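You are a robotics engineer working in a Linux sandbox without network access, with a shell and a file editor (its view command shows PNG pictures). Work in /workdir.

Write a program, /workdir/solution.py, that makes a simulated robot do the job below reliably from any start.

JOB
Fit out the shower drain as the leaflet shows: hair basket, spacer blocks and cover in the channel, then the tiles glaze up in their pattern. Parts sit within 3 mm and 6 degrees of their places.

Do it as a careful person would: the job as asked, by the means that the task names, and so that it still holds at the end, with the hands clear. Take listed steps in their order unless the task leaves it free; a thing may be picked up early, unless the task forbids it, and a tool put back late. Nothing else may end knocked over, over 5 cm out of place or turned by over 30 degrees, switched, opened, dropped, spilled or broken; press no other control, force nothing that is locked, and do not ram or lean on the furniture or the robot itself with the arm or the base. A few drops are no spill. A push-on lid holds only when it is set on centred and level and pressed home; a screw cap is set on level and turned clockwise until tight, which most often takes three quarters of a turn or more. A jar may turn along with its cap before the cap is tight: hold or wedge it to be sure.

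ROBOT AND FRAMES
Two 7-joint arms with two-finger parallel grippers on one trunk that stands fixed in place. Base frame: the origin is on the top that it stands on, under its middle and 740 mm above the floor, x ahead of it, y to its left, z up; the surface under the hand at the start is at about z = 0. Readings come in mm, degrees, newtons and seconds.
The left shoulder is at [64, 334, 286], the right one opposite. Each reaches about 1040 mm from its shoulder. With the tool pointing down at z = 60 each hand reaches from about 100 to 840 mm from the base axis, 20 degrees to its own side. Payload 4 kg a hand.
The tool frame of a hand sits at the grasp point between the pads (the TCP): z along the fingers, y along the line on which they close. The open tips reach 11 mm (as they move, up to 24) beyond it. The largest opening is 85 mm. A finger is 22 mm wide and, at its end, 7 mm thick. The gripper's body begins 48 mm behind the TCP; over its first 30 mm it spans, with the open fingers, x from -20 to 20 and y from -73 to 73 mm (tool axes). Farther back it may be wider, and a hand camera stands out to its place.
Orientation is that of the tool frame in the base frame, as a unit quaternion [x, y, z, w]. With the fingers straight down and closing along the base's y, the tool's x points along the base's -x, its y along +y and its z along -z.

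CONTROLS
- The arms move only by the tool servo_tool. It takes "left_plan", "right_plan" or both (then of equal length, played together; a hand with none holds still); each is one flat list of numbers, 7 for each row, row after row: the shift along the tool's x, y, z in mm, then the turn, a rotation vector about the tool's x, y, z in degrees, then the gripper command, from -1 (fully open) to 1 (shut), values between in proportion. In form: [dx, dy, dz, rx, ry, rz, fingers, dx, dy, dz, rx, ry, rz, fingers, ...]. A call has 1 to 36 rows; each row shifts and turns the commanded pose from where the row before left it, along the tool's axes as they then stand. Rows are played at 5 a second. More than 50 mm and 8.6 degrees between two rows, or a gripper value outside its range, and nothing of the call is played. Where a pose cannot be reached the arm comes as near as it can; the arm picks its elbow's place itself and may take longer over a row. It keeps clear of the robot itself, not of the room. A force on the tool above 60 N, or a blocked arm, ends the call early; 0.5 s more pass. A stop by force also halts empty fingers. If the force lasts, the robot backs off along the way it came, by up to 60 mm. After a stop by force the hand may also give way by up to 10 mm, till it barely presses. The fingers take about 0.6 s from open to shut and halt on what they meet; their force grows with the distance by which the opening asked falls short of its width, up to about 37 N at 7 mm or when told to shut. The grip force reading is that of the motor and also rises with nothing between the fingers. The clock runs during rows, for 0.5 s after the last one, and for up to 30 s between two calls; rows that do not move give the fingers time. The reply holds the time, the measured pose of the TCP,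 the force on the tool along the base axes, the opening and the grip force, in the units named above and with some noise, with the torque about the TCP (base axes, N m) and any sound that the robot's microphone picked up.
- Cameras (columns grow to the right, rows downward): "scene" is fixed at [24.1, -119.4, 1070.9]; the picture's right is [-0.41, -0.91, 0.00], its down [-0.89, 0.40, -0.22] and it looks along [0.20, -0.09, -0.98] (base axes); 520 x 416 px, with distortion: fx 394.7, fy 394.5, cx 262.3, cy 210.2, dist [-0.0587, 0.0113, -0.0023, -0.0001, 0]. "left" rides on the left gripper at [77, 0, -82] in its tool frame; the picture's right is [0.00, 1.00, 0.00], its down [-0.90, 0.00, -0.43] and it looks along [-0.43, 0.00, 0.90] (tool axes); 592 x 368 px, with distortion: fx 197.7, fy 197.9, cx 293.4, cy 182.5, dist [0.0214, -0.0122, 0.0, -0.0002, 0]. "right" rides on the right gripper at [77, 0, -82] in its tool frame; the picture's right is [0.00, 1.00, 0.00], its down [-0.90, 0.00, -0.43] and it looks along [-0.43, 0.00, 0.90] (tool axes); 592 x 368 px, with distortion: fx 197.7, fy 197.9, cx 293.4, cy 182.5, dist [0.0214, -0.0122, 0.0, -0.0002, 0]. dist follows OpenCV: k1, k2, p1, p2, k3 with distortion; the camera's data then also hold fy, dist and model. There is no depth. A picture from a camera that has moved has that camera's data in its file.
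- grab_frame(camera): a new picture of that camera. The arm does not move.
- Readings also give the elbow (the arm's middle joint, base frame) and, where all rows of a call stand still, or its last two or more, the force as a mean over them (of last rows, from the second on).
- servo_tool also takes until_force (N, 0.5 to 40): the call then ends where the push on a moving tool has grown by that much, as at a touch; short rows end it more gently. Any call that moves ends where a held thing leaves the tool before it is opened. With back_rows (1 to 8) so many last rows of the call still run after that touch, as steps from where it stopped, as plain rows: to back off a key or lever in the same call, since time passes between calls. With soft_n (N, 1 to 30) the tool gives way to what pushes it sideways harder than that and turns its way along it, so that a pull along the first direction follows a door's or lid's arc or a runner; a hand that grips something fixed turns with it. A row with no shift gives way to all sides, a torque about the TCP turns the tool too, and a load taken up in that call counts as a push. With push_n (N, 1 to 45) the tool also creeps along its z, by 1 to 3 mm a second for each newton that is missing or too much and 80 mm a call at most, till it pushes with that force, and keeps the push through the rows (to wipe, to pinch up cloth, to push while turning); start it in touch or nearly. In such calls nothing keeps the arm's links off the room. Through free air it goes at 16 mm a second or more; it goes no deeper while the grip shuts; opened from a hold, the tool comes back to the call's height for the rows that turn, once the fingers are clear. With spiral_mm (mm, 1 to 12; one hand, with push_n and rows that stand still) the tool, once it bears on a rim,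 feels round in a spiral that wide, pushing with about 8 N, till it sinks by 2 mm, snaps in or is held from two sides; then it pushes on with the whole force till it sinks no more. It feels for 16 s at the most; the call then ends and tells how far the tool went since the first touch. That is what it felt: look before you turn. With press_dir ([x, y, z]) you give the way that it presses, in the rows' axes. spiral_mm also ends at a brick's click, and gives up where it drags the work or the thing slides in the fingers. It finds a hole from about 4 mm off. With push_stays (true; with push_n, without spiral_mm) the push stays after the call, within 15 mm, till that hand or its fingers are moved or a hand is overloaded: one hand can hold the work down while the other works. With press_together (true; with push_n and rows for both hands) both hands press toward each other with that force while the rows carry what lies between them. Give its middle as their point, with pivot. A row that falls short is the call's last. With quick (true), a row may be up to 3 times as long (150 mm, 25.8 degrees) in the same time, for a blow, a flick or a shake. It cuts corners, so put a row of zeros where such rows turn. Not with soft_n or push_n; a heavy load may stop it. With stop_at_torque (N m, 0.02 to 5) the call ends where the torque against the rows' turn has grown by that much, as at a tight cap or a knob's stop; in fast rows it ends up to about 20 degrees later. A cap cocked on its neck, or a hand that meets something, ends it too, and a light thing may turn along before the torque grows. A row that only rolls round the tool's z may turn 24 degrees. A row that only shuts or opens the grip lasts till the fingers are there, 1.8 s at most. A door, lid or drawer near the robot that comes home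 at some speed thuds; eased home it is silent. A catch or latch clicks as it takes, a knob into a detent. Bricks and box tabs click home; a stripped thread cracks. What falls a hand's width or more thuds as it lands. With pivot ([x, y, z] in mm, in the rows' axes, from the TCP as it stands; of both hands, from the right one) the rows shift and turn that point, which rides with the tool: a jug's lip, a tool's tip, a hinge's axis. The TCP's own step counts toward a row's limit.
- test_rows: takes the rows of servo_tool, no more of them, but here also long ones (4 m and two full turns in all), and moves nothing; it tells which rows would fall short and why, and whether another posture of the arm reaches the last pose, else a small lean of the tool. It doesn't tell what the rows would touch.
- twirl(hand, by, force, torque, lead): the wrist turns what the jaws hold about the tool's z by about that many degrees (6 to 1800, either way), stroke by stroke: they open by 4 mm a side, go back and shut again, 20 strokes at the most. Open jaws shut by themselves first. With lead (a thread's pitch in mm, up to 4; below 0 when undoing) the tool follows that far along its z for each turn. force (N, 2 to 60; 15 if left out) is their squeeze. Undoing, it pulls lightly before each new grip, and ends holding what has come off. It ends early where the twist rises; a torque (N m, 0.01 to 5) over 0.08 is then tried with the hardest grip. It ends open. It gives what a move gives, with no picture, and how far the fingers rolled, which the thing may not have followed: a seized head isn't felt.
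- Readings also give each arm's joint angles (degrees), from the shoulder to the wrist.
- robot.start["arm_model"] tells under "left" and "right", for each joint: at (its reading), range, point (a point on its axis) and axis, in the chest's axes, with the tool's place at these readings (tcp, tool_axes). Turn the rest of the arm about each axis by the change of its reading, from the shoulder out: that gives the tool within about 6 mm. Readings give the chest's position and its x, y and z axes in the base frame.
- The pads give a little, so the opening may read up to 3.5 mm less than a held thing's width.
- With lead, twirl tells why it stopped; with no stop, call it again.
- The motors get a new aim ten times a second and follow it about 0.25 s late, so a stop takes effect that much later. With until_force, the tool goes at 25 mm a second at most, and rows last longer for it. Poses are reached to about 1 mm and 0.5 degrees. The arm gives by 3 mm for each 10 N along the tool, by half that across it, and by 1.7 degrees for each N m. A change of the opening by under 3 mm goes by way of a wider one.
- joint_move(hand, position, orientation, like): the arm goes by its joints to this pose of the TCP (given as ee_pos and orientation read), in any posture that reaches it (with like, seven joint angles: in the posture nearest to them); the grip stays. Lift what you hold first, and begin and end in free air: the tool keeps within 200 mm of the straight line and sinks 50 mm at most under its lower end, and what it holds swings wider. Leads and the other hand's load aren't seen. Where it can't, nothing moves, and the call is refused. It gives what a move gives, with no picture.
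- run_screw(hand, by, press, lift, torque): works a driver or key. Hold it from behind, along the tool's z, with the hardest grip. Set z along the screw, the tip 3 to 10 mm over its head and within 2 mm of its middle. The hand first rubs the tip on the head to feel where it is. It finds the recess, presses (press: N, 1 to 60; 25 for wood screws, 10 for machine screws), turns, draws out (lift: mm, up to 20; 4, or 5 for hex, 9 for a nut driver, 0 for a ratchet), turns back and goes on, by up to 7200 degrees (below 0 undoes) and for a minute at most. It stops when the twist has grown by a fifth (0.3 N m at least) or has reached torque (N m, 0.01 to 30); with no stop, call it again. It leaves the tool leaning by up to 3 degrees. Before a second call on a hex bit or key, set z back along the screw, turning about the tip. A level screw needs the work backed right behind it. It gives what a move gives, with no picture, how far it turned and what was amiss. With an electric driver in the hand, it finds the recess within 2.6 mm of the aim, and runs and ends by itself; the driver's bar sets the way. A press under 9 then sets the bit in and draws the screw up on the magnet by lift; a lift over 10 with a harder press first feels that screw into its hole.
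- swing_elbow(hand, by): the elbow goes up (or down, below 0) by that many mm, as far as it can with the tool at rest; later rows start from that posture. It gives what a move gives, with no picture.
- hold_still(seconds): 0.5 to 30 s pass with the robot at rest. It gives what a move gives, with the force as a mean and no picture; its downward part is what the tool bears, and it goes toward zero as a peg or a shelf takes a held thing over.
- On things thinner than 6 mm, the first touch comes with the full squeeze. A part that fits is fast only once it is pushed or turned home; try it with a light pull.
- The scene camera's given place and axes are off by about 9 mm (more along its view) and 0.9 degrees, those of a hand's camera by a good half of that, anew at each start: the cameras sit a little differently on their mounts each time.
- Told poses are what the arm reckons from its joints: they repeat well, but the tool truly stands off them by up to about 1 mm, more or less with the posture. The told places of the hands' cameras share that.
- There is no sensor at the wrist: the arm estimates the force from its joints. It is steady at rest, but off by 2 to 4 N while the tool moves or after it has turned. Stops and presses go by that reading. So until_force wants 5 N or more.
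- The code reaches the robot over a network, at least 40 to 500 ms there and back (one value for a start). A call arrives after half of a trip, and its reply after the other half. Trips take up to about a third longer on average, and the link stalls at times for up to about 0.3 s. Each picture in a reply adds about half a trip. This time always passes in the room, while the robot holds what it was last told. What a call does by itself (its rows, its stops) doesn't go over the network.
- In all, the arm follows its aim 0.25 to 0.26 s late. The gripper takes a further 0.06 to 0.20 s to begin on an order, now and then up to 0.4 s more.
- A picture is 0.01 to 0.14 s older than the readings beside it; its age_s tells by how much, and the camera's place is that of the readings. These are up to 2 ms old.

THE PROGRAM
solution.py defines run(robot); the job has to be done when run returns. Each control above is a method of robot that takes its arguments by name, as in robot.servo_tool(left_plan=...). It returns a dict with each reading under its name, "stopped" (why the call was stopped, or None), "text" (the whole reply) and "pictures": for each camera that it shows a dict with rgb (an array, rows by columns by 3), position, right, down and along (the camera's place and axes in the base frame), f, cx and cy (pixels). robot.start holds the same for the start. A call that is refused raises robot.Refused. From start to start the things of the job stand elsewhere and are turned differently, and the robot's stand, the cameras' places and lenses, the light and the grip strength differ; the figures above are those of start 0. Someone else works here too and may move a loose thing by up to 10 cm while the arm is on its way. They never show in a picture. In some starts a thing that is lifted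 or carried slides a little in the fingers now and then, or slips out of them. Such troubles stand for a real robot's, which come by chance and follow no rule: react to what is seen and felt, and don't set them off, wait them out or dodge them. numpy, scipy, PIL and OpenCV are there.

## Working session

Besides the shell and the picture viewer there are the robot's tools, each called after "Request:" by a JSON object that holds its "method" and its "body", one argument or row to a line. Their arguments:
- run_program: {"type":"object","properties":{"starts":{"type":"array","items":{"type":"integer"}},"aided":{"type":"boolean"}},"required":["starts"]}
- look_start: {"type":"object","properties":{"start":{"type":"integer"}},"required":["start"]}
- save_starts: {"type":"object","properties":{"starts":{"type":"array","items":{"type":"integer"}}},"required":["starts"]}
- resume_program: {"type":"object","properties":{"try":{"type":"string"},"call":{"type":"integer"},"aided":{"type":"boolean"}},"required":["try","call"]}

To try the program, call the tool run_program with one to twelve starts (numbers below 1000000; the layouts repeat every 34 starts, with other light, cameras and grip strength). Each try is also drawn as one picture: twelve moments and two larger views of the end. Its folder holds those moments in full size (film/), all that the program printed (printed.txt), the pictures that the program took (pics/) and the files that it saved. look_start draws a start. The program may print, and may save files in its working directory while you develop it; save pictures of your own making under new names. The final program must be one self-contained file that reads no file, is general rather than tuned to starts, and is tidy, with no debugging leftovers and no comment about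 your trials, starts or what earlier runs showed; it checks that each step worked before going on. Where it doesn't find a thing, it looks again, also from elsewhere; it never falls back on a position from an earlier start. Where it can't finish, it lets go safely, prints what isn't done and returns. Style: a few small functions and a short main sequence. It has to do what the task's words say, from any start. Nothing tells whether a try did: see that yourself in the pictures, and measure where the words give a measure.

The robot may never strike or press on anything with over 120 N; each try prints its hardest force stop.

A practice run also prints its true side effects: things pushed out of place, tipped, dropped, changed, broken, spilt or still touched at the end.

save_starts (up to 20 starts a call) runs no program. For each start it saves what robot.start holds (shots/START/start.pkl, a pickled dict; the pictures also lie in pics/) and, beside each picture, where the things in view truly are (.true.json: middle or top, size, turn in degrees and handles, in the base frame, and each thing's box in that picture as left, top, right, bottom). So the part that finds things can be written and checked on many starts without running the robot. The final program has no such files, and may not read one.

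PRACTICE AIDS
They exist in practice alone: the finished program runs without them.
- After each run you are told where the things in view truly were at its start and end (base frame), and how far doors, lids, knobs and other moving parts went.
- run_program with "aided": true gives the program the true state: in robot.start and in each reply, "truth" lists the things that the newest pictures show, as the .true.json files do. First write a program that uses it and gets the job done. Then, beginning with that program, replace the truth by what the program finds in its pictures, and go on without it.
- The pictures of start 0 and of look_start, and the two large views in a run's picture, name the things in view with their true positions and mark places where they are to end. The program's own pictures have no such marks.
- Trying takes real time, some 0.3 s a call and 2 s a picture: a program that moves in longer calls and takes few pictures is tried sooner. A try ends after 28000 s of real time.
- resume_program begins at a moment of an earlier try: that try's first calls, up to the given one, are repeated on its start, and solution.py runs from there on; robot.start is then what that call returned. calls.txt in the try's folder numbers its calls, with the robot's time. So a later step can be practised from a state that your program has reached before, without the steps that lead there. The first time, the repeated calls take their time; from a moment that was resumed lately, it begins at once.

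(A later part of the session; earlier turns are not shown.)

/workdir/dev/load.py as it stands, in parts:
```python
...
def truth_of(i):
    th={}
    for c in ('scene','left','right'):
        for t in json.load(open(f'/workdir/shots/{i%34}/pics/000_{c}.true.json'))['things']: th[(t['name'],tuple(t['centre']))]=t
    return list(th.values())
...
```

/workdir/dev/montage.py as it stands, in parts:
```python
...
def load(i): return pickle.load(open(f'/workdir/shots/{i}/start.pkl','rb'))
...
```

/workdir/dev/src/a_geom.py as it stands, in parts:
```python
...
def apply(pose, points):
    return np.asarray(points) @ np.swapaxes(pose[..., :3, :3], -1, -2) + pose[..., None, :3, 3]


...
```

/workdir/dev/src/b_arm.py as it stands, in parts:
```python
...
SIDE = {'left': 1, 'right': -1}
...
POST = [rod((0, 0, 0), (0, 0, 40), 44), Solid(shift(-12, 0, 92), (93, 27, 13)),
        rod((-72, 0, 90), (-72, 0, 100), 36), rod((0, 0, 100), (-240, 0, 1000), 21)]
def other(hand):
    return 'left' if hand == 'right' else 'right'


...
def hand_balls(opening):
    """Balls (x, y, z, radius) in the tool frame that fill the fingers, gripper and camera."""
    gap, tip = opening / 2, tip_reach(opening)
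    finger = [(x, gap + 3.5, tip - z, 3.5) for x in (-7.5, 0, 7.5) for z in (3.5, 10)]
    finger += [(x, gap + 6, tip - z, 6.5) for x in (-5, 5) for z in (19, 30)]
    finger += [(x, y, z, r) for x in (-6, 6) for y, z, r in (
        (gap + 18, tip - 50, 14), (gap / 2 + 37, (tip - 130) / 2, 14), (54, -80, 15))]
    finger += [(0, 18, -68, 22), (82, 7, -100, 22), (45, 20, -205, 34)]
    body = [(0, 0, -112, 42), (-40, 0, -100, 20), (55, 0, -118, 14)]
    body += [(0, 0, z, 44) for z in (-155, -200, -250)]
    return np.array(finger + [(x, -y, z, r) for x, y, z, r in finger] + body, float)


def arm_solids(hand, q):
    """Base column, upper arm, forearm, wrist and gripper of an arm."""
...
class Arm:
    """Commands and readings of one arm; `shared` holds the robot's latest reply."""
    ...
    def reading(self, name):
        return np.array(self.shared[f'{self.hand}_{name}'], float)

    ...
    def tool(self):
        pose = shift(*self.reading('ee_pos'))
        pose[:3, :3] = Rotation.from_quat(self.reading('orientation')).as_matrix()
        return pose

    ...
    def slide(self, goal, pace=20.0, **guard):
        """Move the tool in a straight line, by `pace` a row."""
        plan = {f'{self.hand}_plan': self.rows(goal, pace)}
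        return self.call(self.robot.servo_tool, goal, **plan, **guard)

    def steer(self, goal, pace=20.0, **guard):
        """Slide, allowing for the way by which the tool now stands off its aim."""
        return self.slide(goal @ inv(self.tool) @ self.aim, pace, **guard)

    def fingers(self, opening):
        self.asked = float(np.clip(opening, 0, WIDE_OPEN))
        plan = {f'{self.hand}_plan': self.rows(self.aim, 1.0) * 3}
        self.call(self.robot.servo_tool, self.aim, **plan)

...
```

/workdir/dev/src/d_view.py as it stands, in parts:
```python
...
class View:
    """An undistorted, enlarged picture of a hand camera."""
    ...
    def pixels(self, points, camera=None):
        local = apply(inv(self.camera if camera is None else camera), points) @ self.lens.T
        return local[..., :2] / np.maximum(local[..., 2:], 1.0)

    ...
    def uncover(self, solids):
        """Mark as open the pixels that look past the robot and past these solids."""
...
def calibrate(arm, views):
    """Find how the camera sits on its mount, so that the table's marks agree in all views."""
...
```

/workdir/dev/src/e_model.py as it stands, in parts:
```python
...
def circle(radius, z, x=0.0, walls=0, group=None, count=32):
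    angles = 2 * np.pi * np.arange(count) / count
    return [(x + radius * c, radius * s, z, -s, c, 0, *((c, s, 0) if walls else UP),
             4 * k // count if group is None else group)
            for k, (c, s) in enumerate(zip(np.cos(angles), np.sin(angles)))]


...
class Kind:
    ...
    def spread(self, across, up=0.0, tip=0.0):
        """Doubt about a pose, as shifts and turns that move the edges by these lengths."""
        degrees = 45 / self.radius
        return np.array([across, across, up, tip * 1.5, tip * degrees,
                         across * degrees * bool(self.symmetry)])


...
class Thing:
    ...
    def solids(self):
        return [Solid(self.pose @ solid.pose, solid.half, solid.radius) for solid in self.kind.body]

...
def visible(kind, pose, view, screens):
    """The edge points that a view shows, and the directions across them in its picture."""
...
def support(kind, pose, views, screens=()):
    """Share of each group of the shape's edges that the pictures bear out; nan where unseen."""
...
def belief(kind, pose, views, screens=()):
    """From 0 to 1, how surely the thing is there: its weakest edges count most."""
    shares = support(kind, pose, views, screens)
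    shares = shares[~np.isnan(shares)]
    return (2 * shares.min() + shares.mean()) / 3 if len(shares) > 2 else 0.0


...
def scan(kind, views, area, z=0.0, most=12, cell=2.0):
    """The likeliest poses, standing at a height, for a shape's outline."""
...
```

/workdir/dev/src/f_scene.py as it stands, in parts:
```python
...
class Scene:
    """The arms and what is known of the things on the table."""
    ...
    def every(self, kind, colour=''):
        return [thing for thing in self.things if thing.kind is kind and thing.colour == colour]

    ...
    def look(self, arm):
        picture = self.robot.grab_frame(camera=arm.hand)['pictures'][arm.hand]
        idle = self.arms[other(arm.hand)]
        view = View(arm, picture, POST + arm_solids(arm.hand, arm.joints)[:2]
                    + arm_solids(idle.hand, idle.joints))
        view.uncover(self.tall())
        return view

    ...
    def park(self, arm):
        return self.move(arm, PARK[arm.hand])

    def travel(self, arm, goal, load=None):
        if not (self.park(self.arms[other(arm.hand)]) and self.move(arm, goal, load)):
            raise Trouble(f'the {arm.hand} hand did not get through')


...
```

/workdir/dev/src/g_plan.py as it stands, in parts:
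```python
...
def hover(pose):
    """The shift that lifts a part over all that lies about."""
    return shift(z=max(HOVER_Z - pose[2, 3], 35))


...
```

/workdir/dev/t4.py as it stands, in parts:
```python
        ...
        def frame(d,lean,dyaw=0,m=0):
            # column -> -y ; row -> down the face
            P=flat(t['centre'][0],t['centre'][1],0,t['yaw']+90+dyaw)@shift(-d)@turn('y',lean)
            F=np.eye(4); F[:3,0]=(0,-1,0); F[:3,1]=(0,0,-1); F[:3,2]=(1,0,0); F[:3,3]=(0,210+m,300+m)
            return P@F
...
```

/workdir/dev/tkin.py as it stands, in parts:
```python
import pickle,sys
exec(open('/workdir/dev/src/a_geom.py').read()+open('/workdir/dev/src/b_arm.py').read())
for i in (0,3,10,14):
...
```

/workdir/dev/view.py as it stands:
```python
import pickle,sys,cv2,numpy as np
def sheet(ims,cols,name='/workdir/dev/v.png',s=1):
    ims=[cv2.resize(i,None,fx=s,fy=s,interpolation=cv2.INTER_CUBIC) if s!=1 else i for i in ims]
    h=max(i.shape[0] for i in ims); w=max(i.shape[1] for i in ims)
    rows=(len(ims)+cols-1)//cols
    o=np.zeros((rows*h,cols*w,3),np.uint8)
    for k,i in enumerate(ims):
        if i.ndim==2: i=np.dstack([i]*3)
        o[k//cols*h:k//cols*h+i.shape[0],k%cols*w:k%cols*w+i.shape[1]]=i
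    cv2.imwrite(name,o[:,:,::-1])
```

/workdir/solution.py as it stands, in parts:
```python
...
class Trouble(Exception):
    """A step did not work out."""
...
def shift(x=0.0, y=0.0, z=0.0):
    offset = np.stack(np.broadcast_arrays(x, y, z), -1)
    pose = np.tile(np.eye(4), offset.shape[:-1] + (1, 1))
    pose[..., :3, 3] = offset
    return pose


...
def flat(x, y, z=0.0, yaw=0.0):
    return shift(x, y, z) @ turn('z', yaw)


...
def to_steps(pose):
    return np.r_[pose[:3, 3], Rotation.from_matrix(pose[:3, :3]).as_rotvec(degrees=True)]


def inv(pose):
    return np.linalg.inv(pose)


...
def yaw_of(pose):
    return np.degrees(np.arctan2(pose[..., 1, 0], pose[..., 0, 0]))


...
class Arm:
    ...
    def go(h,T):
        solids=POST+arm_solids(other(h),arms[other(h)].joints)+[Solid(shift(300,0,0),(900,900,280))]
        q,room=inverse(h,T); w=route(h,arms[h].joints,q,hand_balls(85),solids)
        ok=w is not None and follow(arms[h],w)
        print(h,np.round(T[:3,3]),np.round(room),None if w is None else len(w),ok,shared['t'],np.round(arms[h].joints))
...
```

View /workdir/dev/v.png

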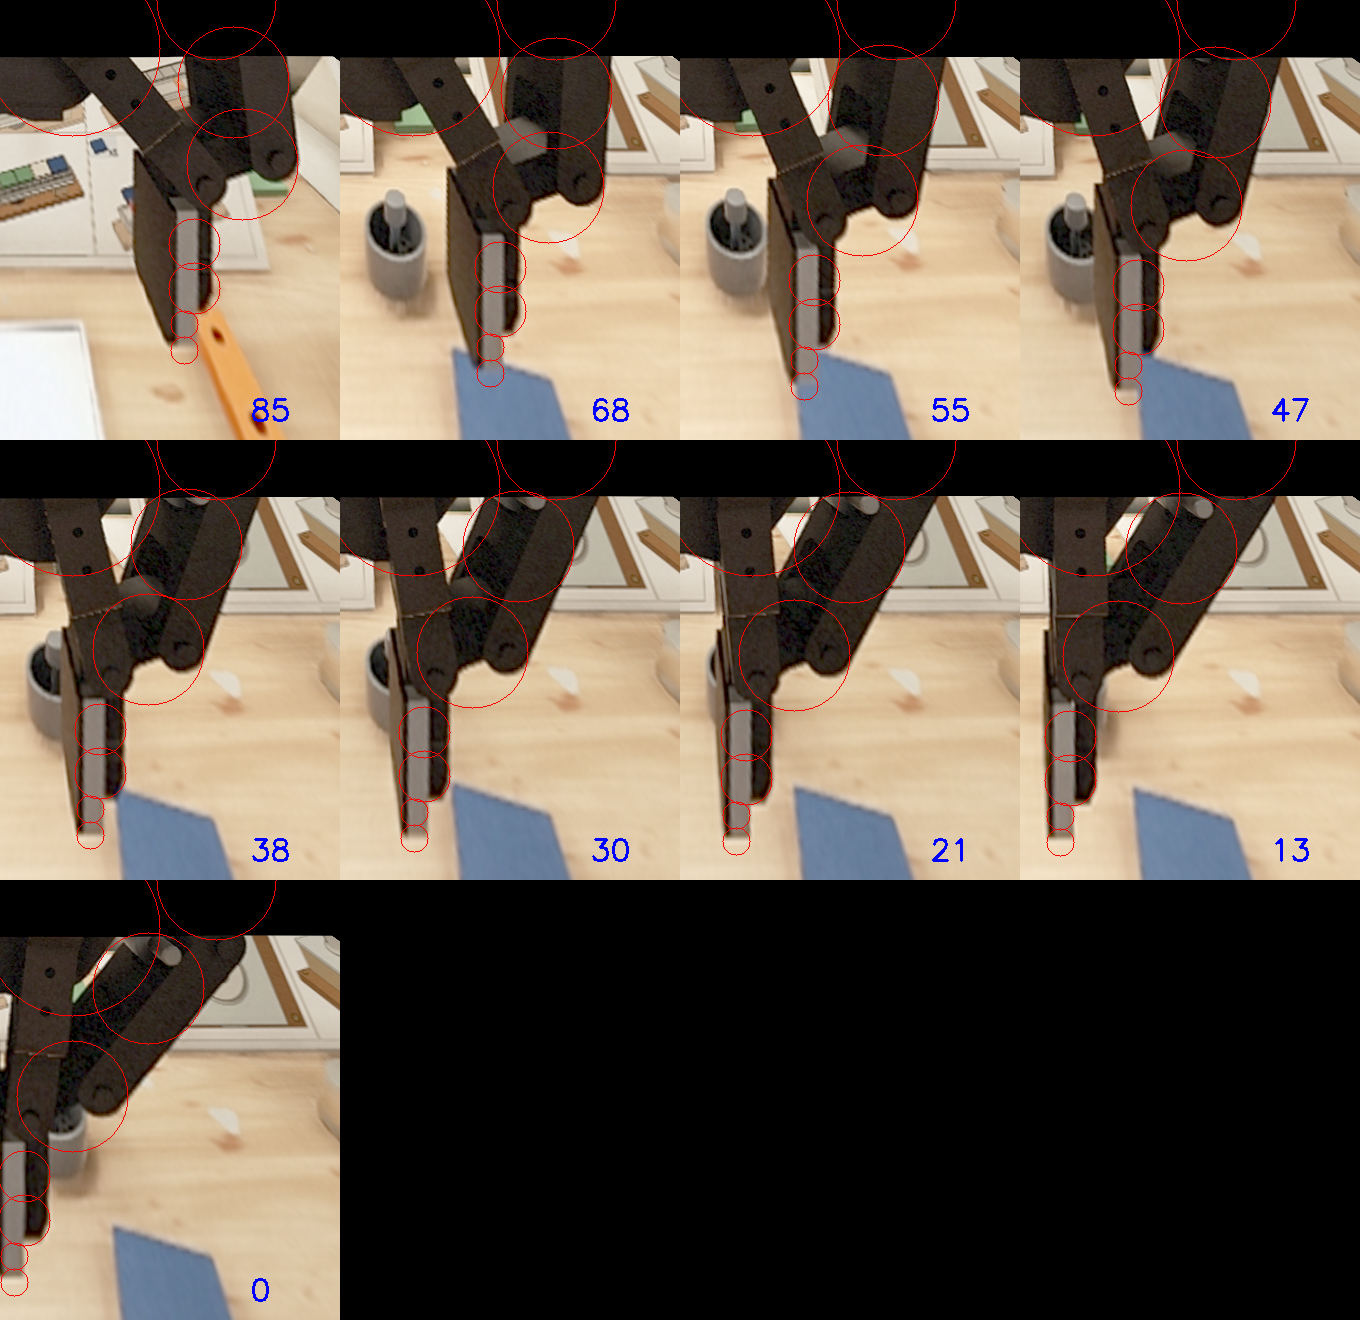

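```bash
cd /workdir; python3 - <<'E'
p='/workdir/dev/src/b_arm.py'; s=open(p).read()
a=s.index("    finger = [(x, gap + 3.5"); b=s.index("    body = [(0, 0, -112")
s=s[:a]+'''    knuckle = np.array([gap + 25.5, tip - 51])
    crank = np.array([55, -63.5]) + (np.sqrt(gap) * 1.1, -0.55 * gap)
    finger = [(x, gap + 3.5, tip - z, 3.5) for x in (-7.5, 0, 7.5) for z in (3.5, 10)]
    finger += [(side * x, y, z, r) for side in (1, -1) for x, y, z, r in (
        (5, gap + 6, tip - 19, 6.5), (4, gap + 11, tip - 31, 9), (13, gap + 7.5, tip - 44.5, 7),
        *((7, *knuckle + t * (crank - knuckle), 6.5) for t in np.linspace(0, 1, 5)))]
    finger += [(0, 18, -68, 22), (0, 38, -85, 19), (82, 7, -100, 22), (45, 20, -205, 34)]
'''+s[b:]
open(p,'w').write(s)
E
cat > dev/src/h_act.py <<'E'


# ---------------------------------------------------------------- handling the parts

def recognise(scene, thing, view, spread):
    """Correct a thing's pose by a picture; tell whether the picture bears it out."""
    screens = scene.solids(thing)
    pose = fit(thing.kind, thing.pose, [view], spread, screens)
    if belief(thing.kind, pose, [view], screens) < SURE:
        return False
    thing.pose = pose
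    return True


def check_grip(arm, part, width):
    if not width - 5 < arm.opening < width + 4:
        raise Trouble(f'the {part.name} is not in the fingers')


def pick_up(scene, arm, part, carry):
    """Look twice on the way down, grip and lift; gives the part's pose in the tool's frame."""
    arm.fingers(carry.width + PLAY)
    scene.travel(arm, hover(part.pose) @ part.pose @ carry.hold)
    for lift in (20, 0):
        if not recognise(scene, part, scene.look(arm), part.kind.spread(2)):
            raise Trouble(f'the {part.name} is not where it was')
        guard = {'pace': 15} if lift else {'pace': 4, 'until_force': 7}
        if not arm.steer(shift(z=lift) @ part.pose @ carry.hold, **guard):
            raise Trouble(f'the way down to the {part.name} is blocked')
    arm.fingers(carry.width - 10)
    check_grip(arm, part, carry.width)
    in_hand = inv(arm.tool) @ part.pose
    arm.slide(hover(part.pose) @ arm.tool, 15)
    check_grip(arm, part, carry.width)
    return in_hand


def put_down(scene, arm, part, carry, in_hand, base):
    """Line the part up with its place on the base, lower it till it sits, and let go."""
    seat = inv(base.pose) @ carry.goal
    part.pose = arm.tool @ in_hand
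    scene.travel(arm, hover(carry.goal) @ carry.goal @ inv(in_hand), part)
    for step in (LOOK[part.kind] if carry.final else (10, 3)):
        check_grip(arm, part, carry.width)
        view = scene.look(arm)
        part.pose = arm.tool @ in_hand
        recognise(scene, part, view, part.kind.spread(1.5, 1, 1))
        in_hand = inv(arm.tool) @ part.pose
        if carry.final:
            recognise(scene, base, view, base.kind.spread(1, 0.5))
        arm.steer(shift(z=step) @ base.pose @ seat @ inv(in_hand), 10)
    arm.steer(shift(z=-2.5 - 10 * (part.kind is BASKET)) @ base.pose @ seat @ inv(in_hand), 2, until_force=5)
    part.pose = arm.tool @ in_hand
    arm.aim = arm.aim
    arm.fingers(carry.width + 8)
    arm.slide(shift(z=25) @ arm.tool, 8)
    view = scene.look(arm)
    recognise(scene, part, view, part.kind.spread(1.5, 1, 1))
    arm.slide(shift(z=-25) @ hover(carry.goal) @ arm.tool, 20)


LOOK = {BASKET: (50, 38), SPACER: (22, 13), COVER: (14, 5), TILE: (17, 8)}
BASKET_Z = 12.0


def places(scene):
    """Each part in the leaflet's order, with what it goes on and its pose on that."""
    channel, cover = scene.every(CHANNEL)[0], scene.every(COVER)[0]
    steps = [(scene.every(BASKET)[0], channel, shift(z=BASKET_Z))]
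    steps += [(spacer, channel, flat(side * PIN_X, 0, FLOOR_Z, 90))
              for spacer, side in zip(scene.every(SPACER), (1, -1))]
    steps += [(cover, channel, shift(z=FLOOR_Z + SPACER.level))]
    steps += [(tile, cover, shift(side * (rank + 0.5) * CELL_PITCH, 0, CELL_FLOOR))
              for rank, colour in enumerate(GLAZES)
              for tile, side in zip(scene.every(TILE, colour), (1, -1))]
    return steps


def fit_in(scene, part, base, seat):
    for doubt in range(3):
        carry = plan(scene, part, base.pose @ seat, 0)
        arm = scene.arms[carry.hand]
        put_down(scene, arm, part, carry, pick_up(scene, arm, part, carry), base)
        if carry.final:
            return


def run(robot):
    scene = Scene(robot)
    survey(scene)
    for step in places(scene):
        fit_in(scene, *step)
    for arm in scene.arms.values():
        scene.park(arm)
E
cat > dev/tail_debug.py <<'E'


# ================================================================ dev hooks
import pickle, time, traceback
np.set_printoptions(precision=2, suppress=True, linewidth=200)
LOG = []; STATE = {}
def P6(T): return '(%.1f %.1f %.1f | %.1f)' % (*T[:3, 3], yaw_of(T))
def T_(): return '%6.1f' % STATE['scene'].shared['t']
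_Scene_init = Scene.__init__
def _init(self, robot): _Scene_init(self, robot); STATE['scene'] = self
Scene.__init__ = _init
_View_init = View.__init__
def _vinit(self, arm, picture, blockers):
    _View_init(self, arm, picture, blockers); sc = STATE['scene']; self.number = len(LOG)
    LOG.append(dict(hand=arm.hand, pic=picture, shared={k: v for k, v in sc.shared.items() if k not in ('pictures', 'truth', 'text')}, mount=arm.mount.copy(),
                    things=[(t.kind.name, t.colour, t.pose.copy()) for t in sc.things], fits=[]))
View.__init__ = _vinit
_recognise = recognise
def recognise(scene, thing, view, *a, **k):
    before = thing.pose.copy(); ok = _recognise(scene, thing, view, *a, **k)
    s = support(thing.kind, thing.pose, [view], scene.solids(thing))
    print(T_(), ' v%d' % view.number, thing.name, ok, P6(thing.pose), 'd', to_steps(inv(before) @ thing.pose), s)
    LOG[view.number]['fits'].append((thing.kind.name, before, thing.pose.copy(), ok, a, [(t.kind.name, t.pose.copy()) for t in scene.things if t is not thing]))
    return ok
_call = Arm.call
def _acall(self, control, aim, **arguments):
    ok = _call(self, control, aim, **arguments); sh = self.shared
    if 'position' not in arguments or not ok:
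        print(T_(), '   ', self.hand[0], 'ok ' if ok else 'NO ', self.tool[:3, 3], 'miss', self.tool[:3, 3] - aim[:3, 3], 'op %.1f' % self.opening, 'F', self.reading('wrist_force'), sh['stopped'] or '')
    return ok
Arm.call = _acall
_plan = plan
def plan(scene, part, target, doubt):
    c = _plan(scene, part, target, doubt)
    print(T_(), 'PLAN', part.name, P6(part.pose), '->', P6(c.goal), type(c).__name__, c.hand, 'tilt %.0f' % np.degrees(np.arcsin(-c.hold[2, 0])), getattr(c, 'width', ''), getattr(c, 'final', ''), 'doubt', doubt)
    return c
_survey = survey
def survey(scene):
    _survey(scene)
    for a in scene.arms.values(): print('mount', a.hand, a.mount)
    for t in scene.things: print('found', t.name, P6(t.pose))
_Trouble_init = Trouble.__init__
def _tinit(self, *a): _Trouble_init(self, *a); print(T_(), 'TROUBLE', *a)
Trouble.__init__ = _tinit
_run = run
def run(robot):
    try: _run(robot)
    except Exception: traceback.print_exc(); print(traceback.format_exc()[-600:])
    finally:
        pickle.dump(LOG, open('full.pkl', 'wb'))
        sc = STATE['scene']
        if sc.every(CHANNEL): print('channel', P6(sc.every(CHANNEL)[0].pose), 'views', len(LOG), 't', T_())
E
cat > dev/build.sh <<'E'
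#!/bin/bash
cd /workdir; cat dev/src/*.py "$@" > solution.py; python3 -c "import ast;ast.parse(open('solution.py').read())"; wc -l solution.py
E
chmod +x dev/build.sh; dev/build.sh dev/tail_debug.py; python3 dev/t9.py 8 19 6 5 23
```

```text
1031 solution.py
 8 [ 295. -383.]  H:l-10 S:l0 S:r17 C:r10 G:l-10 G:r0 W:l-10 W:r0 B:l0 B:r0 0.4s
19 [ 295. -383.]  H:l-10 S:l0 S:r0 C:r10 G:l-10 G:r0 W:l0 W:r10 B:l0 B:r0 0.3s
 6 [ 245. -283.]  H:l0 S:l0 S:r10 C:l0 G:l0 G:l0 W:l0 W:l-10 B:l0 B:l-10 0.4s
 5 [ 195. -183.]  H:r10 S:l0 S:l10 C:l0 G:r10 G:r-17 W:r0 W:l0 B:l0 B:l0 0.4s
23 [ 295. -383.]  H:l-10 S:l0 S:r10 C:r10 G:l-10 G:r10 W:l0 W:l-24 B:l0 B:r0 1.3s
```

Request:
{"method": "run_program", "body": {
  "starts": [8,19,6]
}}

```text
start 8: the program ran to its end; ended at 421 s after 151 calls; force stops 0; side effects: none; picture: runs/008_start8/film.png
truly, at the start (base frame, mm): hair basket middle [59.0, -104.0, 23.0], turned 168.0 degrees; spacer block middle [145.0, -90.0, 7.0], turned -159.0 degrees; spacer block middle [179.0, -173.0, 7.0], turned -58.0 degrees; drain cover middle [404.0, -401.0, 4.0], turned -92.0 degrees; blue mosaic tile middle [253.0, -101.0, 6.0], turned -49.0 degrees; white mosaic tile middle [191.0, -369.0, 6.0], turned -26.0 degrees; green mosaic tile middle [341.0, -86.0, 6.0], turned 164.0 degrees; green mosaic tile middle [395.0, -162.0, 6.0], turned -87.0 degrees; white mosaic tile middle [486.0, -51.0, 6.0], turned -4.0 degrees; blue mosaic tile middle [287.0, 48.0, 6.0], turned -161.0 degrees; drain leaflet middle [579.0, -348.0, 133.0], turned -94.0 degrees; furred jet nozzle middle [340.0, 112.0, 18.0], turned -90.0 degrees; chrome trim ring middle [425.0, 147.0, 17.0], turned -90.0 degrees; white jet nozzle middle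 [260.0, 112.0, 18.0], turned -90.0 degrees; jet leaflet middle [594.0, 237.0, 133.0], turned -90.0 degrees; retainer nut middle [410.0, 237.0, 11.0], turned -90.0 degrees
truly, at the end (base frame, mm): hair basket middle [294.0, -383.0, 35.0], turned -162.0 degrees; spacer block middle [294.0, -272.0, 53.0], turned -90.0 degrees; spacer block middle [294.0, -494.0, 53.0], turned -90.0 degrees; drain cover middle [404.0, -401.0, 4.0], turned -92.0 degrees; blue mosaic tile middle [253.0, -101.0, 6.0], turned -49.0 degrees; white mosaic tile middle [191.0, -369.0, 6.0], turned -26.0 degrees; green mosaic tile middle [341.0, -86.0, 6.0], turned 164.0 degrees; green mosaic tile middle [395.0, -162.0, 6.0], turned -87.0 degrees; white mosaic tile middle [486.0, -51.0, 6.0], turned -4.0 degrees; blue mosaic tile middle [287.0, 48.0, 6.0], turned -161.0 degrees; drain leaflet middle [579.0, -348.0, 133.0], turned -94.0 degrees; retainer nut middle [410.0, 237.0, 11.0], turned -90.0 degrees; seat ring middle [410.0, 307.0, 5.0], turned -90.0 degrees; red scrap tray middle [290.0, 389.0, 13.0], turned -90.0 degrees; jet leaflet middle [594.0, 237.0, 133.0], turned -90.0 degrees; chrome trim ring middle [425.0, 147.0, 17.0], turned -90.0 degrees
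 -0.2 ] op 22.0 F [0.3 0.3 0.9] 
 399.4  v45 spacer block True (293.9 -271.4 68.2 | 0.0) d [ 0.18  0.13 -0.11 -0.13  0.21 -0.26] [0.93 1.    nan 1.   1.  ]
 399.4  v45 channel True (293.7 -382.6 -0.3 | -89.8) d [-0.2   0.14 -0.82  0.    0.    0.2 ] [ nan 0.77 0.64 0.52 0.83]
 400.4     l ok  [ 292.6 -271.3   87.3] miss [0.52 0.52 0.41] op 22.0 F [ 0.5 -0.7  1. ] 
 403.1     l NO  [ 292.3 -272.3   73.9] miss [ 0.49 -0.39  3.12] op 22.0 F [0.6 0.  1.6] stopped in row 9 (left hand): the force on the tool changed by as much as was asked; the commanded pose now lies on the row's line, as far along as the tool got
 404.5     l ok  [ 291.6 -271.8   73.8] miss [-0.7  0.5 -0.1] op 30.0 F [-0.2  1.1  0.6] 
 405.9     l ok  [ 290.9 -271.4   99.4] miss [-0.7  0.4  0.6] op 30.0 F [ 0.1  1.5 -1.4] 
 405.9  v46 spacer block True (293.1 -272.1 45.8 | 0.0) d [-0.13  0.09 -0.14 -0.11 -0.23 -0.  ] [1. 1. 1. 1. 1.]
 407.1     l ok  [ 290.  -270.4  128.4] miss [-0.9   1.    0.28] op 30.0 F [0.2 0.7 0.2] 
 407.1 PLAN cover (402.7 -400.3 0.0 | 87.7) -> (293.7 -382.6 59.7 | 90.2) Carry right tilt 10 53 True doubt 0
 408.7     r ok  [ 200.6 -620.   380. ] miss [ 0.6 -0.   0. ] op 64.8 F [ 1.1 -1.3 -1.2] 
 421.0  v47 cover False (402.7 -400.3 0.0 | 87.7) d [ 0. -0.  0.  0.  0. -0.] [ nan 0.58  nan 0.68  nan]
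 421.0 TROUBLE the cover is not where it was
Traceback (most recent call last):
  File "solution.py", line 1026, in run
    try: _run(robot)
         ~~~~^^^^^^^
  File "solution.py", line 977, in run
    fit_in(scene, *step)
    ~~~~~~^^^^^^^^^^^^^^
  File "solution.py", line 968, in fit_in
    put_down(scene, arm, part, carry, pick_up(scene, arm, part, carry), base)
                                      ~~~~~~~^^^^^^^^^^^^^^^^^^^^^^^^^
  File "solution.py", line 911, in pick_up
    raise Trouble(f'the {part.name} is not where it was')
<run_path>.Trouble: the cover is not where it was
Traceback (most recent call last):
  File "solution.py", line 1026, in run
    try: _run(robot)
         ~~~~^^^^^^^
  File "solution.py", line 977, in run
    fit_in(scene, *step)
    ~~~~~~^^^^^^^^^^^^^^
  File "solution.py", line 968, in fit_in
    put_down(scene, arm, part, carry, pick_up(scene, arm, part, carry), base)
                                      ~~~~~~~^^^^^^^^^^^^^^^^^^^^^^^^^
  File "solution.py", line 911, in pick_up
    raise Trouble(f'the {part.name} is not where it was')
<run_path>.Trouble: the cover is not where it was

channel (293.7 -382.6 -0.3 | -89.8) views 48 t  421.0

start 19: the program ran to its end; ended at 317 s after 142 calls; force stops 0; side effects: none; picture: runs/008_start19/film.png
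truly, at the start (base frame, mm): hair basket middle [95.0, -108.0, 23.0], turned -164.0 degrees; spacer block middle [172.0, -290.0, 7.0], turned -149.0 degrees; spacer block middle [439.0, -73.0, 7.0], turned -143.0 degrees; drain cover middle [418.0, -435.0, 4.0], turned 77.0 degrees; blue mosaic tile middle [310.0, 40.0, 6.0], turned 115.0 degrees; white mosaic tile middle [424.0, 35.0, 6.0], turned 128.0 degrees; green mosaic tile middle [407.0, -192.0, 6.0], turned 23.0 degrees; green mosaic tile middle [139.0, 67.0, 6.0], turned 82.0 degrees; white mosaic tile middle [207.0, -163.0, 6.0], turned 74.0 degrees; blue mosaic tile middle [330.0, -70.0, 6.0], turned -131.0 degrees; jet leaflet middle [594.0, 237.0, 133.0], turned -90.0 degrees; chrome trim ring middle [425.0, 147.0, 17.0], turned -90.0 degrees; drain leaflet middle [592.0, -318.0, 133.0], turned -90.0 degrees; furred jet nozzle middle [340.0, 112.0, 18.0], turned -90.0 degrees; retainer nut middle [410.0, 237.0, 11.0], turned -90.0 degrees; white jet nozzle middle [260.0, 112.0, 18.0], turned -90.0 degrees
truly, at the end (base frame, mm): hair basket middle [295.0, -383.0, 35.0], turned -134.0 degrees; spacer block middle [294.0, -494.0, 53.0], turned 90.0 degrees; spacer block middle [295.0, -272.0, 53.0], turned -90.0 degrees; drain cover middle [418.0, -435.0, 4.0], turned 77.0 degrees; blue mosaic tile middle [310.0, 40.0, 6.0], turned 115.0 degrees; white mosaic tile middle [424.0, 35.0, 6.0], turned 128.0 degrees; green mosaic tile middle [407.0, -192.0, 6.0], turned 23.0 degrees; green mosaic tile middle [139.0, 67.0, 6.0], turned 82.0 degrees; white mosaic tile middle [207.0, -163.0, 6.0], turned 74.0 degrees; blue mosaic tile middle [330.0, -70.0, 6.0], turned -131.0 degrees; drain leaflet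 middle [592.0, -318.0, 133.0], turned -90.0 degrees; retainer nut middle [410.0, 237.0, 11.0], turned -90.0 degrees; seat ring middle [410.0, 307.0, 5.0], turned -90.0 degrees; red scrap tray middle [290.0, 389.0, 13.0], turned -90.0 degrees; jet leaflet middle [594.0, 237.0, 133.0], turned -90.0 degrees; chrome trim ring middle [425.0, 147.0, 17.0], turned -90.0 degrees
86 -0.07 -0.66  0.    0.   -0.13] [ nan 0.76 0.69 0.45 0.78]
 292.5     l ok  [ 292.2 -271.8   86.6] miss [-0.45 -0.21 -0.23] op 22.1 F [ 1.3  0.1 -0.3] 
 294.9     l NO  [ 293.4 -272.3   73.8] miss [ 0.05 -0.92  2.46] op 22.1 F [-1.3 -1.1  2.1] stopped in row 8 (left hand): the force on the tool changed by as much as was asked; the commanded pose now lies on the row's line, as far along as the tool got
 296.4     l ok  [ 293.5 -271.3   73.8] miss [0.1 1.  0. ] op 30.0 F [0.5 0.7 0.3] 
 297.8     l ok  [ 293.8 -270.1   98.4] miss [ 0.3  1.2 -0.4] op 30.0 F [-0.7 -0.2  0.2] 
 297.8  v40 spacer block True (294.9 -271.9 46.2 | -0.2) d [ 0.33  0.62 -0.16 -0.13  0.12 -0.12] [ 1.  1. nan  1.  1.]
 298.9     l ok  [ 294.  -268.6  126.2] miss [ 0.2  1.5 -0.4] op 30.0 F [-1.4 -1.6  0.5] 
 298.9 PLAN cover (417.1 -433.8 0.0 | 76.8) -> (293.8 -383.0 60.1 | -90.1) Carry right tilt 10 53 True doubt 0
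 300.4     r ok  [ 199.5 -620.   380.3] miss [-0.5 -0.   0.3] op 64.7 F [ 1.2 -2.1 -1.6] 
 315.3  v41 cover True (418.3 -433.8 0.0 | 76.8) d [ 0.27 -1.18  0.    0.    0.   -0.05] [ nan 0.77 0.97 0.91  nan]
 317.2     r ok  [ 418.1 -433.    44.5] miss [-0.53  0.01 -0.62] op 64.7 F [ 0.9 -2.  -0.4] 
 317.2  v42 cover False (418.3 -433.8 0.0 | 76.8) d [ 0.  0.  0.  0.  0. -0.] [ nan 0.79  nan 0.97  nan]
 317.2 TROUBLE the cover is not where it was
Traceback (most recent call last):
  File "solution.py", line 1026, in run
    try: _run(robot)
         ~~~~^^^^^^^
  File "solution.py", line 977, in run
    fit_in(scene, *step)
    ~~~~~~^^^^^^^^^^^^^^
  File "solution.py", line 968, in fit_in
    put_down(scene, arm, part, carry, pick_up(scene, arm, part, carry), base)
                                      ~~~~~~~^^^^^^^^^^^^^^^^^^^^^^^^^
  File "solution.py", line 911, in pick_up
    raise Trouble(f'the {part.name} is not where it was')
<run_path>.Trouble: the cover is not where it was
Traceback (most recent call last):
  File "solution.py", line 1026, in run
    try: _run(robot)
         ~~~~^^^^^^^
  File "solution.py", line 977, in run
    fit_in(scene, *step)
    ~~~~~~^^^^^^^^^^^^^^
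  File "solution.py", line 968, in fit_in
    put_down(scene, arm, part, carry, pick_up(scene, arm, part, carry), base)
                                      ~~~~~~~^^^^^^^^^^^^^^^^^^^^^^^^^
  File "solution.py", line 911, in pick_up
    raise Trouble(f'the {part.name} is not where it was')
<run_path>.Trouble: the cover is not where it was

channel (293.8 -383.0 0.1 | -90.1) views 43 t  317.2

start 6: the program ran to its end; ended at 273 s after 83 calls; force stops 0; side effects: none; picture: runs/008_start6/film.png
truly, at the start (base frame, mm): hair basket middle [190.0, 60.0, 23.0], turned -19.0 degrees; spacer block middle [276.0, 96.0, 7.0], turned 90.0 degrees; spacer block middle [127.0, 129.0, 7.0], turned -7.0 degrees; drain cover middle [379.0, -269.0, 4.0], turned -93.0 degrees; blue mosaic tile middle [359.0, 38.0, 6.0], turned 75.0 degrees; white mosaic tile middle [144.0, -35.0, 6.0], turned 131.0 degrees; green mosaic tile middle [381.0, -65.0, 6.0], turned 87.0 degrees; green mosaic tile middle [226.0, -62.0, 6.0], turned -117.0 degrees; white mosaic tile middle [262.0, 14.0, 6.0], turned -90.0 degrees; blue mosaic tile middle [379.0, 130.0, 6.0], turned -33.0 degrees; drain leaflet middle [535.0, -151.0, 133.0], turned -88.0 degrees; chrome trim ring middle [375.0, 247.0, 17.0], turned -90.0 degrees; jet leaflet middle [544.0, 337.0, 133.0], turned -90.0 degrees; furred jet nozzle middle [290.0, 212.0, 18.0], turned -90.0 degrees; retainer nut middle [360.0, 337.0, 11.0], turned -90.0 degrees; white jet nozzle middle [210.0, 212.0, 18.0], turned -90.0 degrees
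truly, at the end (base frame, mm): hair basket middle [190.0, 60.0, 23.0], turned -19.0 degrees; spacer block middle [276.0, 96.0, 7.0], turned 90.0 degrees; spacer block middle [127.0, 129.0, 7.0], turned -7.0 degrees; drain cover middle [379.0, -269.0, 4.0], turned -93.0 degrees; blue mosaic tile middle [359.0, 38.0, 6.0], turned 75.0 degrees; white mosaic tile middle [144.0, -35.0, 6.0], turned 131.0 degrees; green mosaic tile middle [381.0, -65.0, 6.0], turned 87.0 degrees; green mosaic tile middle [226.0, -62.0, 6.0], turned -117.0 degrees; white mosaic tile middle [262.0, 14.0, 6.0], turned -90.0 degrees; blue mosaic tile middle [379.0, 130.0, 6.0], turned -33.0 degrees; furred jet nozzle middle [290.0, 212.0, 18.0], turned -90.0 degrees; white jet nozzle middle [210.0, 212.0, 18.0], turned -90.0 degrees; chrome trim ring middle [375.0, 247.0, 17.0], turned -90.0 degrees; retainer nut middle [360.0, 337.0, 11.0], turned -90.0 degrees; jet leaflet middle [544.0, 337.0, 133.0], turned -90.0 degrees; tall trim bell middle [320.0, -805.0, 18.0], turned -90.0 degrees
   1.0     l ok  [436.3 142.9 330.2] miss [-0.3  0.1  0.2] op 85.3 F [-0.8  2.  -0.7] 
   2.3     r ok  [ 481.7 -251.   331. ] miss [0.  0.3 1. ] op 85.3 F [ 1.7  0.8 -0.4] 
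 272.3 TROUBLE not found: leaflet, leaflet
Traceback (most recent call last):
  File "solution.py", line 1026, in run
    try: _run(robot)
         ~~~~^^^^^^^
  File "solution.py", line 975, in run
    survey(scene)
    ~~~~~~^^^^^^^
  File "solution.py", line 1018, in survey
    _survey(scene)
    ~~~~~~~^^^^^^^
  File "solution.py", line 794, in survey
    raise Trouble('not found: ' + ', '.join(missing))
<run_path>.Trouble: not found: leaflet, leaflet
Traceback (most recent call last):
  File "solution.py", line 1026, in run
    try: _run(robot)
         ~~~~^^^^^^^
  File "solution.py", line 975, in run
    survey(scene)
    ~~~~~~^^^^^^^
  File "solution.py", line 1018, in survey
    _survey(scene)
    ~~~~~~~^^^^^^^
  File "solution.py", line 794, in survey
    raise Trouble('not found: ' + ', '.join(missing))
<run_path>.Trouble: not found: leaflet, leaflet

channel (245.0 -283.3 0.0 | 90.0) views 32 t  272.3
```

```bash
cd /workdir
cut -c1-190 runs/008_start19/printed.txt | head -75
```

```text
   0.8     l ok  [543.2  -3.8 329.1] miss [-0.1  0.3 -0.9] op 85.1 F [-1.2 -0.7 -2.3] 
mount left [-5.02  2.17  1.88 -0.51 -0.25 -0.25]
mount right [-1.94 -3.01  1.79 -0.06  0.18 -0.21]
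found leaflet (491.2 -317.4 0.0 | 0.2)
found channel (294.7 -382.5 0.0 | -89.9)
found cover (417.1 -433.8 0.0 | 76.8)
found hair basket (94.1 -108.4 0.0 | -0.1)
found spacer block (172.0 -289.8 0.0 | -58.8)
found spacer block (438.2 -73.3 0.0 | -52.7)
found green tile (406.4 -192.1 0.0 | 22.8)
found green tile (138.4 66.5 0.0 | -7.6)
found white tile (206.5 -162.9 0.0 | -15.8)
found white tile (423.0 35.0 0.0 | 37.6)
found blue tile (309.4 39.7 0.0 | 24.6)
found blue tile (329.2 -69.6 0.0 | -42.0)
found leaflet (493.5 236.4 0.0 | 0.2)
 154.5 PLAN hair basket (94.1 -108.4 0.0 | -0.1) -> (294.7 -382.5 12.0 | 30.1) Carry left tilt -10 14 True doubt 0
 167.9     l ok  [314.2 102.3 322.9] miss [-0.52 -0.42 -0.15] op 25.5 F [ 2.   5.8 -0.4] 
 174.6  v21 hair basket True (94.3 -106.6 0.0 | -0.1) d [0.18 1.77 0.   0.   0.   0.  ] [1.   0.88 0.74 0.71 1.  ]
 176.5     l ok  [  94.  -104.6   80.8] miss [ 0.07  0.97 -0.09] op 25.5 F [ 2.4  4.2 -0.2] 
 176.5  v22 hair basket True (94.3 -106.6 0.0 | -0.1) d [-0.    0.07  0.    0.    0.    0.  ] [0.86 1.   0.83 0.68 0.5 ]
 178.4     l ok  [  94.3 -105.2   60.8] miss [0.07 0.6  0.16] op 25.5 F [ 0.5 -0.3 -0.3] 
 179.9     l ok  [  94.3 -105.2   60.9] miss [0.07 0.6  0.26] op 13.7 F [ 1.5  0.5 -0.6] 
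 181.9     l ok  [  94.8 -105.3  161.8] miss [ 0.5 -0.1  0.9] op 13.7 F [-0.5  0.  -1.3] 
 187.3  v23 hair basket False (295.3 -382.1 99.3 | 30.1) d [-0. -0. -0.  0. -0. -0.] [ nan  nan 0.77 0.71 0.6 ]
 187.3  v23 channel True (294.1 -381.5 0.8 | -90.1) d [-0.99 -0.65  0.76  0.    0.   -0.15] [0.9  0.7   nan 0.71 0.89]
 188.9     l ok  [ 293.2 -380.3  124.9] miss [0.38 0.39 0.54] op 13.7 F [0.7 1.6 0.8] 
 188.9  v24 hair basket False (293.8 -381.6 64.0 | 30.1) d [-0. -0.  0.  0. -0. -0.] [ nan  nan 1.   0.94 0.6 ]
 188.9  v24 channel True (293.8 -381.2 0.8 | -89.9) d [-0.32 -0.25  0.04  0.    0.    0.12] [0.93 0.73  nan 0.69 1.  ]
 190.0     l ok  [ 293.1 -379.8  110.6] miss [ 0.33  0.57 -0.56] op 13.7 F [0.  1.6 0.4] 
 195.4     l NO  [ 293.1 -381.5   72.9] miss [ 0.29 -0.95 11.15] op 13.7 F [ 0.7 -1.   1. ] stopped in row 24 (left hand): the force on the tool changed by as much as was asked; the commande
 197.1     l ok  [ 293.3 -380.5   73. ] miss [0.2 1.  0.1] op 22.4 F [-1.8 -0.8  0.7] 
 198.5     l ok  [ 293.1 -380.1   98.7] miss [-0.2  0.4  0.7] op 22.4 F [-0.4  0.5 -0.7] 
 198.5  v25 hair basket False (293.8 -382.4 12.0 | 30.0) d [-0.  0.  0. -0. -0.  0.] [ nan  nan  nan  nan 0.95]
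 200.0     l ok  [ 292.9 -378.9  160.9] miss [-0.2  1.2 -0.8] op 22.4 F [-0.2 -0.7 -2.1] 
 200.0 PLAN spacer block (172.0 -289.8 0.0 | -58.8) -> (370.0 -130.0 0.0 | -135.0) Carry left tilt 0 58 False doubt 0
 203.1     l ok  [ 292.9 -379.1  161.3] miss [-0.2  1.  -0.4] op 70.0 F [-0.8 -0.4  0.7] 
 209.6  v26 spacer block True (171.9 -289.6 0.0 | -58.7) d [-0.2  -0.03  0.    0.    0.    0.08] [1.   0.95 0.71 0.89 1.  ]
 211.5     l ok  [ 172.1 -289.2   42.8] miss [ 0.01  0.52 -0.67] op 70.0 F [-0.2 -0.8 -0.9] 
 211.5  v27 spacer block True (171.7 -289.6 0.0 | -58.7) d [-0.1  -0.15  0.    0.    0.   -0.03] [1.   0.5  0.57 1.   1.  ]
 213.2     l ok  [ 171.1 -289.3   22.2] miss [-0.59  0.84 -1.46] op 70.0 F [ 1.   1.2 -0.9] 
 214.7     l ok  [ 171.5 -289.5   23.2] miss [-0.19  0.64 -0.46] op 58.0 F [-1.  -0.7 -0.1] 
 216.7     l ok  [ 171.6 -289.2  123.1] miss [ 0.1  0.3 -0.1] op 58.0 F [-1.  -0.8 -2. ] 
 223.2  v28 spacer block False (369.9 -130.5 100.0 | -134.9) d [ 0. -0. -0.  0.  0. -0.] [ nan 0.14  nan  nan 0.79]
 226.0     l ok  [ 370.  -128.8   32.9] miss [-0.14  0.45 -0.3 ] op 58.0 F [-0.2 -1.8 -0.6] 
 226.0  v29 spacer block False (369.9 -129.0 9.7 | -134.9) d [-0. -0.  0.  0. -0.  0.] [ nan 0.57  nan  nan 1.  ]
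 226.9     l ok  [ 369.9 -130.2   26.2] miss [-0.31  0.02 -0.3 ] op 58.0 F [-0.1 -0.3  0.2] 
 228.1     l ok  [ 370.7 -130.    23.4] miss [ 0.32 -0.2   2.4 ] op 58.0 F [0.8 1.  1.5] 
 229.6     l ok  [ 370.  -129.7   20.7] miss [-0.38  0.1  -0.3 ] op 66.4 F [ 1.2 -0.2 -0.2] 
 231.0     l ok  [ 370.  -129.8   46.6] miss [ 0.  -0.1  0.9] op 66.4 F [ 2.1 -0.5 -2. ] 
 231.0  v30 spacer block True (369.8 -129.3 -0.1 | -134.9) d [-0.07 -1.28 -0.33 -0.39  0.1  -0.03] [1.   0.68 1.   0.95 1.  ]
 232.5     l ok  [ 369.3 -129.3  121.5] miss [-0.7  0.5 -0.1] op 66.4 F [ 2.4 -0.5 -2. ] 
 232.5 PLAN spacer block (369.8 -129.3 -0.1 | -134.9) -> (293.9 -492.5 46.8 | -179.9) Carry right tilt 0 22 True doubt 0
 234.3     r ok  [ 199.8 -619.8  379.5] miss [-0.2  0.2 -0.5] op 34.4 F [ 1.6  1.  -3.5] 
 245.7  v31 spacer block True (370.7 -130.5 -0.1 | -134.9) d [ 0.2  1.5  0.   0.  -0.  -0. ] [1.   0.95 1.   0.89 1.  ]
 247.6     r ok  [ 371.3 -130.4   47.4] miss [0.02 0.57 0.03] op 34.4 F [ 2.2  1.6 -1.6] 
 247.6  v32 spacer block True (370.8 -130.4 -0.1 | -134.7) d [-0.16  0.04  0.   -0.   -0.    0.18] [ nan 0.67 1.   0.94 1.  ]
 249.4     r ok  [ 370.6 -130.9   27. ] miss [-0.33  0.22 -0.24] op 34.4 F [ 1.6  0.7 -0.1] 
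 251.0     r ok  [ 370.6 -130.9   27. ] miss [-0.33  0.22 -0.24] op 22.1 F [ 1.9  1.5 -0.1] 
 253.0     r ok  [ 370.5 -131.1  127.9] miss [-0.1  -0.2   0.76] op 22.1 F [ 1.5 -0.7 -4.4] 
 258.4  v33 spacer block False (293.6 -493.0 100.2 | 179.9) d [ 0.  0.  0.  0. -0. -0.] [ nan  nan 0.5   nan 0.42]
 258.4  v33 channel False (293.8 -381.2 0.8 | -89.9) d [-0.  0.  0.  0.  0. -0.] [0.57 0.83 0.22 0.66 0.21]
 260.0     r ok  [ 293.4 -491.6   96.1] miss [-0.39  0.33  0.31] op 22.1 F [ 1.2 -0.9 -1.5] 
 260.0  v34 spacer block False (293.9 -491.6 69.0 | 180.0) d [ 0.  0. -0. -0.  0.  0.] [ nan  nan 0.86  nan 0.42]
 260.0  v34 channel False (293.8 -381.2 0.8 | -89.9) d [-0.  0.  0.  0.  0. -0.] [0.51 0.58  nan 0.12 0.21]
 261.0     r ok  [ 293.6 -492.    87.1] miss [-0.23  0.8   0.47] op 22.1 F [-0.4  1.5 -1.7] 
 263.3     r NO  [ 293.6 -492.9   73.2] miss [-0.08  0.36  2.23] op 22.1 F [ 1.1 -0.6 -0.2] stopped in row 8 (right hand): the force on the tool changed by as much as was asked; the commande
 264.6     r ok  [ 293.6 -492.8   73.1] miss [ 0.   0.1 -0.1] op 30.0 F [ 1.  -1.2 -0.9] 
 266.0     r ok  [ 293.8 -492.9   97.4] miss [ 0.2 -0.1 -0.7] op 30.0 F [ 0.6 -0.9 -2.8] 
 266.0  v35 spacer block True (294.3 -494.0 45.6 | -179.6) d [-0.21  1.17 -0.42 -0.28  0.18 -0.14] [1.   0.89 1.   1.   1.  ]
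 267.1     r ok  [ 293.8 -493.2  125.5] miss [ 0.  -0.3 -0.1] op 30.0 F [ 1.  -0.7 -2.2] 
 267.1 PLAN spacer block (438.2 -73.3 0.0 | -52.7) -> (293.7 -269.9 46.8 | 0.1) Carry left tilt 0 22 True doubt 0
 268.7     l ok  [339.9 300.  399.5] miss [-0.1  0.  -0.5] op 34.4 F [-1.5 -1.3 -0.8] 
 277.2  v36 spacer block True (438.7 -72.1 0.0 | -52.8) d [-0.67  1.1   0.    0.    0.   -0.04] [0.71 0.95 0.71 0.95 1.  ]
 279.1     l ok  [438.8 -71.7  47.3] miss [ 0.23  0.05 -0.22] op 34.4 F [-0.5 -0.6 -0.8] 
```

```bash
cd /workdir; cat >> dev/load.py <<'E'
KINDS={k.name:k for k in (TILE,SPACER,BASKET,COVER,CHANNEL,LEAFLET)}
def load_full(run):
    log=pickle.load(open(f'/workdir/runs/{run}/full.pkl','rb')); shared=dict(log[0]['shared']); arms={h:Arm(None,h,shared) for h in SIDE}; V=[]
    for e in log:
        shared.update(e['shared']); h=e['hand']
        v=View(arms[h],e['pic'],POST+arm_solids(h,arms[h].joints)[:2]+arm_solids(other(h),arms[other(h)].joints)); v.entry=e; V.append(v)
        arms[h].mount=e['mount']
    for v in V: v.uncover([s for k,c,p in v.entry['things'] if k=='leaflet' for s in Thing(LEAFLET,p).solids])
    return arms,V
def show_fits(v,crop=None):
    im=v.rgb.copy(); im[v.open==0]=im[v.open==0]//2+np.uint8([40,0,40])
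    for name,before,after,ok,a,others in v.entry['fits']:
        sc=[s for k,p in others for s in Thing(KINDS[k],p).solids]
        e,_=visible(KINDS[name],after,v,sc)
        if len(e):
            for p in v.pixels(apply(after,e[:,:3])): cv2.circle(im,(int(p[0]*16),int(p[1]*16)),14,(255,0,0) if ok else (255,0,255),-1,cv2.LINE_AA,4)
    im=np.ascontiguousarray(im[::-1,::-1]); 
    return im if crop is None else im[crop[0]:crop[1],crop[2]:crop[3]]
E
cat > dev/t6.py <<'E'
exec(open('/workdir/dev/load.py').read())
for run in sys.argv[1:]:
    st=int(run.split('start')[1]); arms,V=load_full(run); V=V[:11]; t=time.time()
    for h in SIDE: calibrate(arms[h],[v for v in V if v.arm.hand==h])
    for v in V: v.uncover([])
    print(st,[(t['centre'][0]-100,t['centre'][1],t['yaw']+90) for t in truth_of(st) if 'leaflet' in t['name']])
    c=scan(LEAFLET,V,REACH,most=40)
    for i,p in enumerate(c):
        q=fit(LEAFLET,p,V,(2,6,0,0,0,.6)); b=belief(LEAFLET,q,V)
        if b>.35 or i<5: print(i,p[:2,3],q[:2,3],'%.1f'%yaw_of(q),support(LEAFLET,q,V),'%.2f'%b)
E
python3 dev/t6.py 008_start6 008_start8 008_start19
```

```text
6 [(435.0, -151.0, 2.0), (444.0, 337.0, 0.0)]
0 [-136. -294.] [-136. -294.] 0.3 [nan nan nan nan nan] 0.00
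1 [-136. -274.] [-136. -274.] 0.3 [nan nan nan nan nan] 0.00
2 [-136.   30.] [-136.   30.] 0.3 [nan nan nan nan nan] 0.00
3 [-136.  -12.] [-136.  -12.] 0.3 [nan nan nan nan nan] 0.00
4 [-136.   88.] [-136.   88.] 0.3 [nan nan nan nan nan] 0.00
20 [444. 308.] [443.55 336.64] 0.1 [0.89 1.   0.92 0.85  nan] 0.87
21 [ 436. -154.] [ 435.21 -153.47] 1.6 [0.68 0.95 0.71 0.57  nan] 0.62
27 [ 434. -114.] [ 435.27 -153.44] 1.5 [0.67 0.96 0.72 0.57  nan] 0.63
8 [(479.0, -348.0, -4.0), (494.0, 237.0, 0.0)]
0 [ -90. -386.] [ -90. -386.] 0.3 [nan nan nan nan nan] 0.00
1 [ -88. -274.] [ -88. -274.] 0.3 [nan nan nan nan nan] 0.00
2 [ -88. -246.] [ -88. -246.] 0.3 [nan nan nan nan nan] 0.00
3 [ -88. -298.] [ -88. -298.] 0.3 [nan nan nan nan nan] 0.00
4 [-88. 100.] [-88. 100.] 0.3 [nan nan nan nan nan] 0.00
13 [ 480. -344.] [ 479.97 -341.37] -3.9 [0.9  0.92 0.86 0.79  nan] 0.82
16 [ 482. -316.] [ 479.98 -341.36] -3.9 [0.9  0.92 0.85 0.79  nan] 0.82
17 [ 478. -368.] [ 479.95 -341.48] -3.9 [0.9  0.92 0.86 0.79  nan] 0.82
19 [(494.0, 237.0, 0.0), (492.0, -318.0, 0.0)]
0 [ -88. -390.] [ -88. -390.] 0.3 [nan nan nan nan nan] 0.00
1 [ -88. -348.] [ -88. -348.] 0.3 [nan nan nan nan nan] 0.00
2 [ -88. -302.] [ -88. -302.] 0.3 [nan nan nan nan nan] 0.00
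3 [-88.  94.] [-88.  94.] 0.3 [nan nan nan nan nan] 0.00
4 [-88. 112.] [-88. 112.] 0.3 [nan nan nan nan nan] 0.00
15 [ 492. -314.] [ 491.23 -317.45] 0.2 [0.92 0.91 0.9  0.83  nan] 0.85
```

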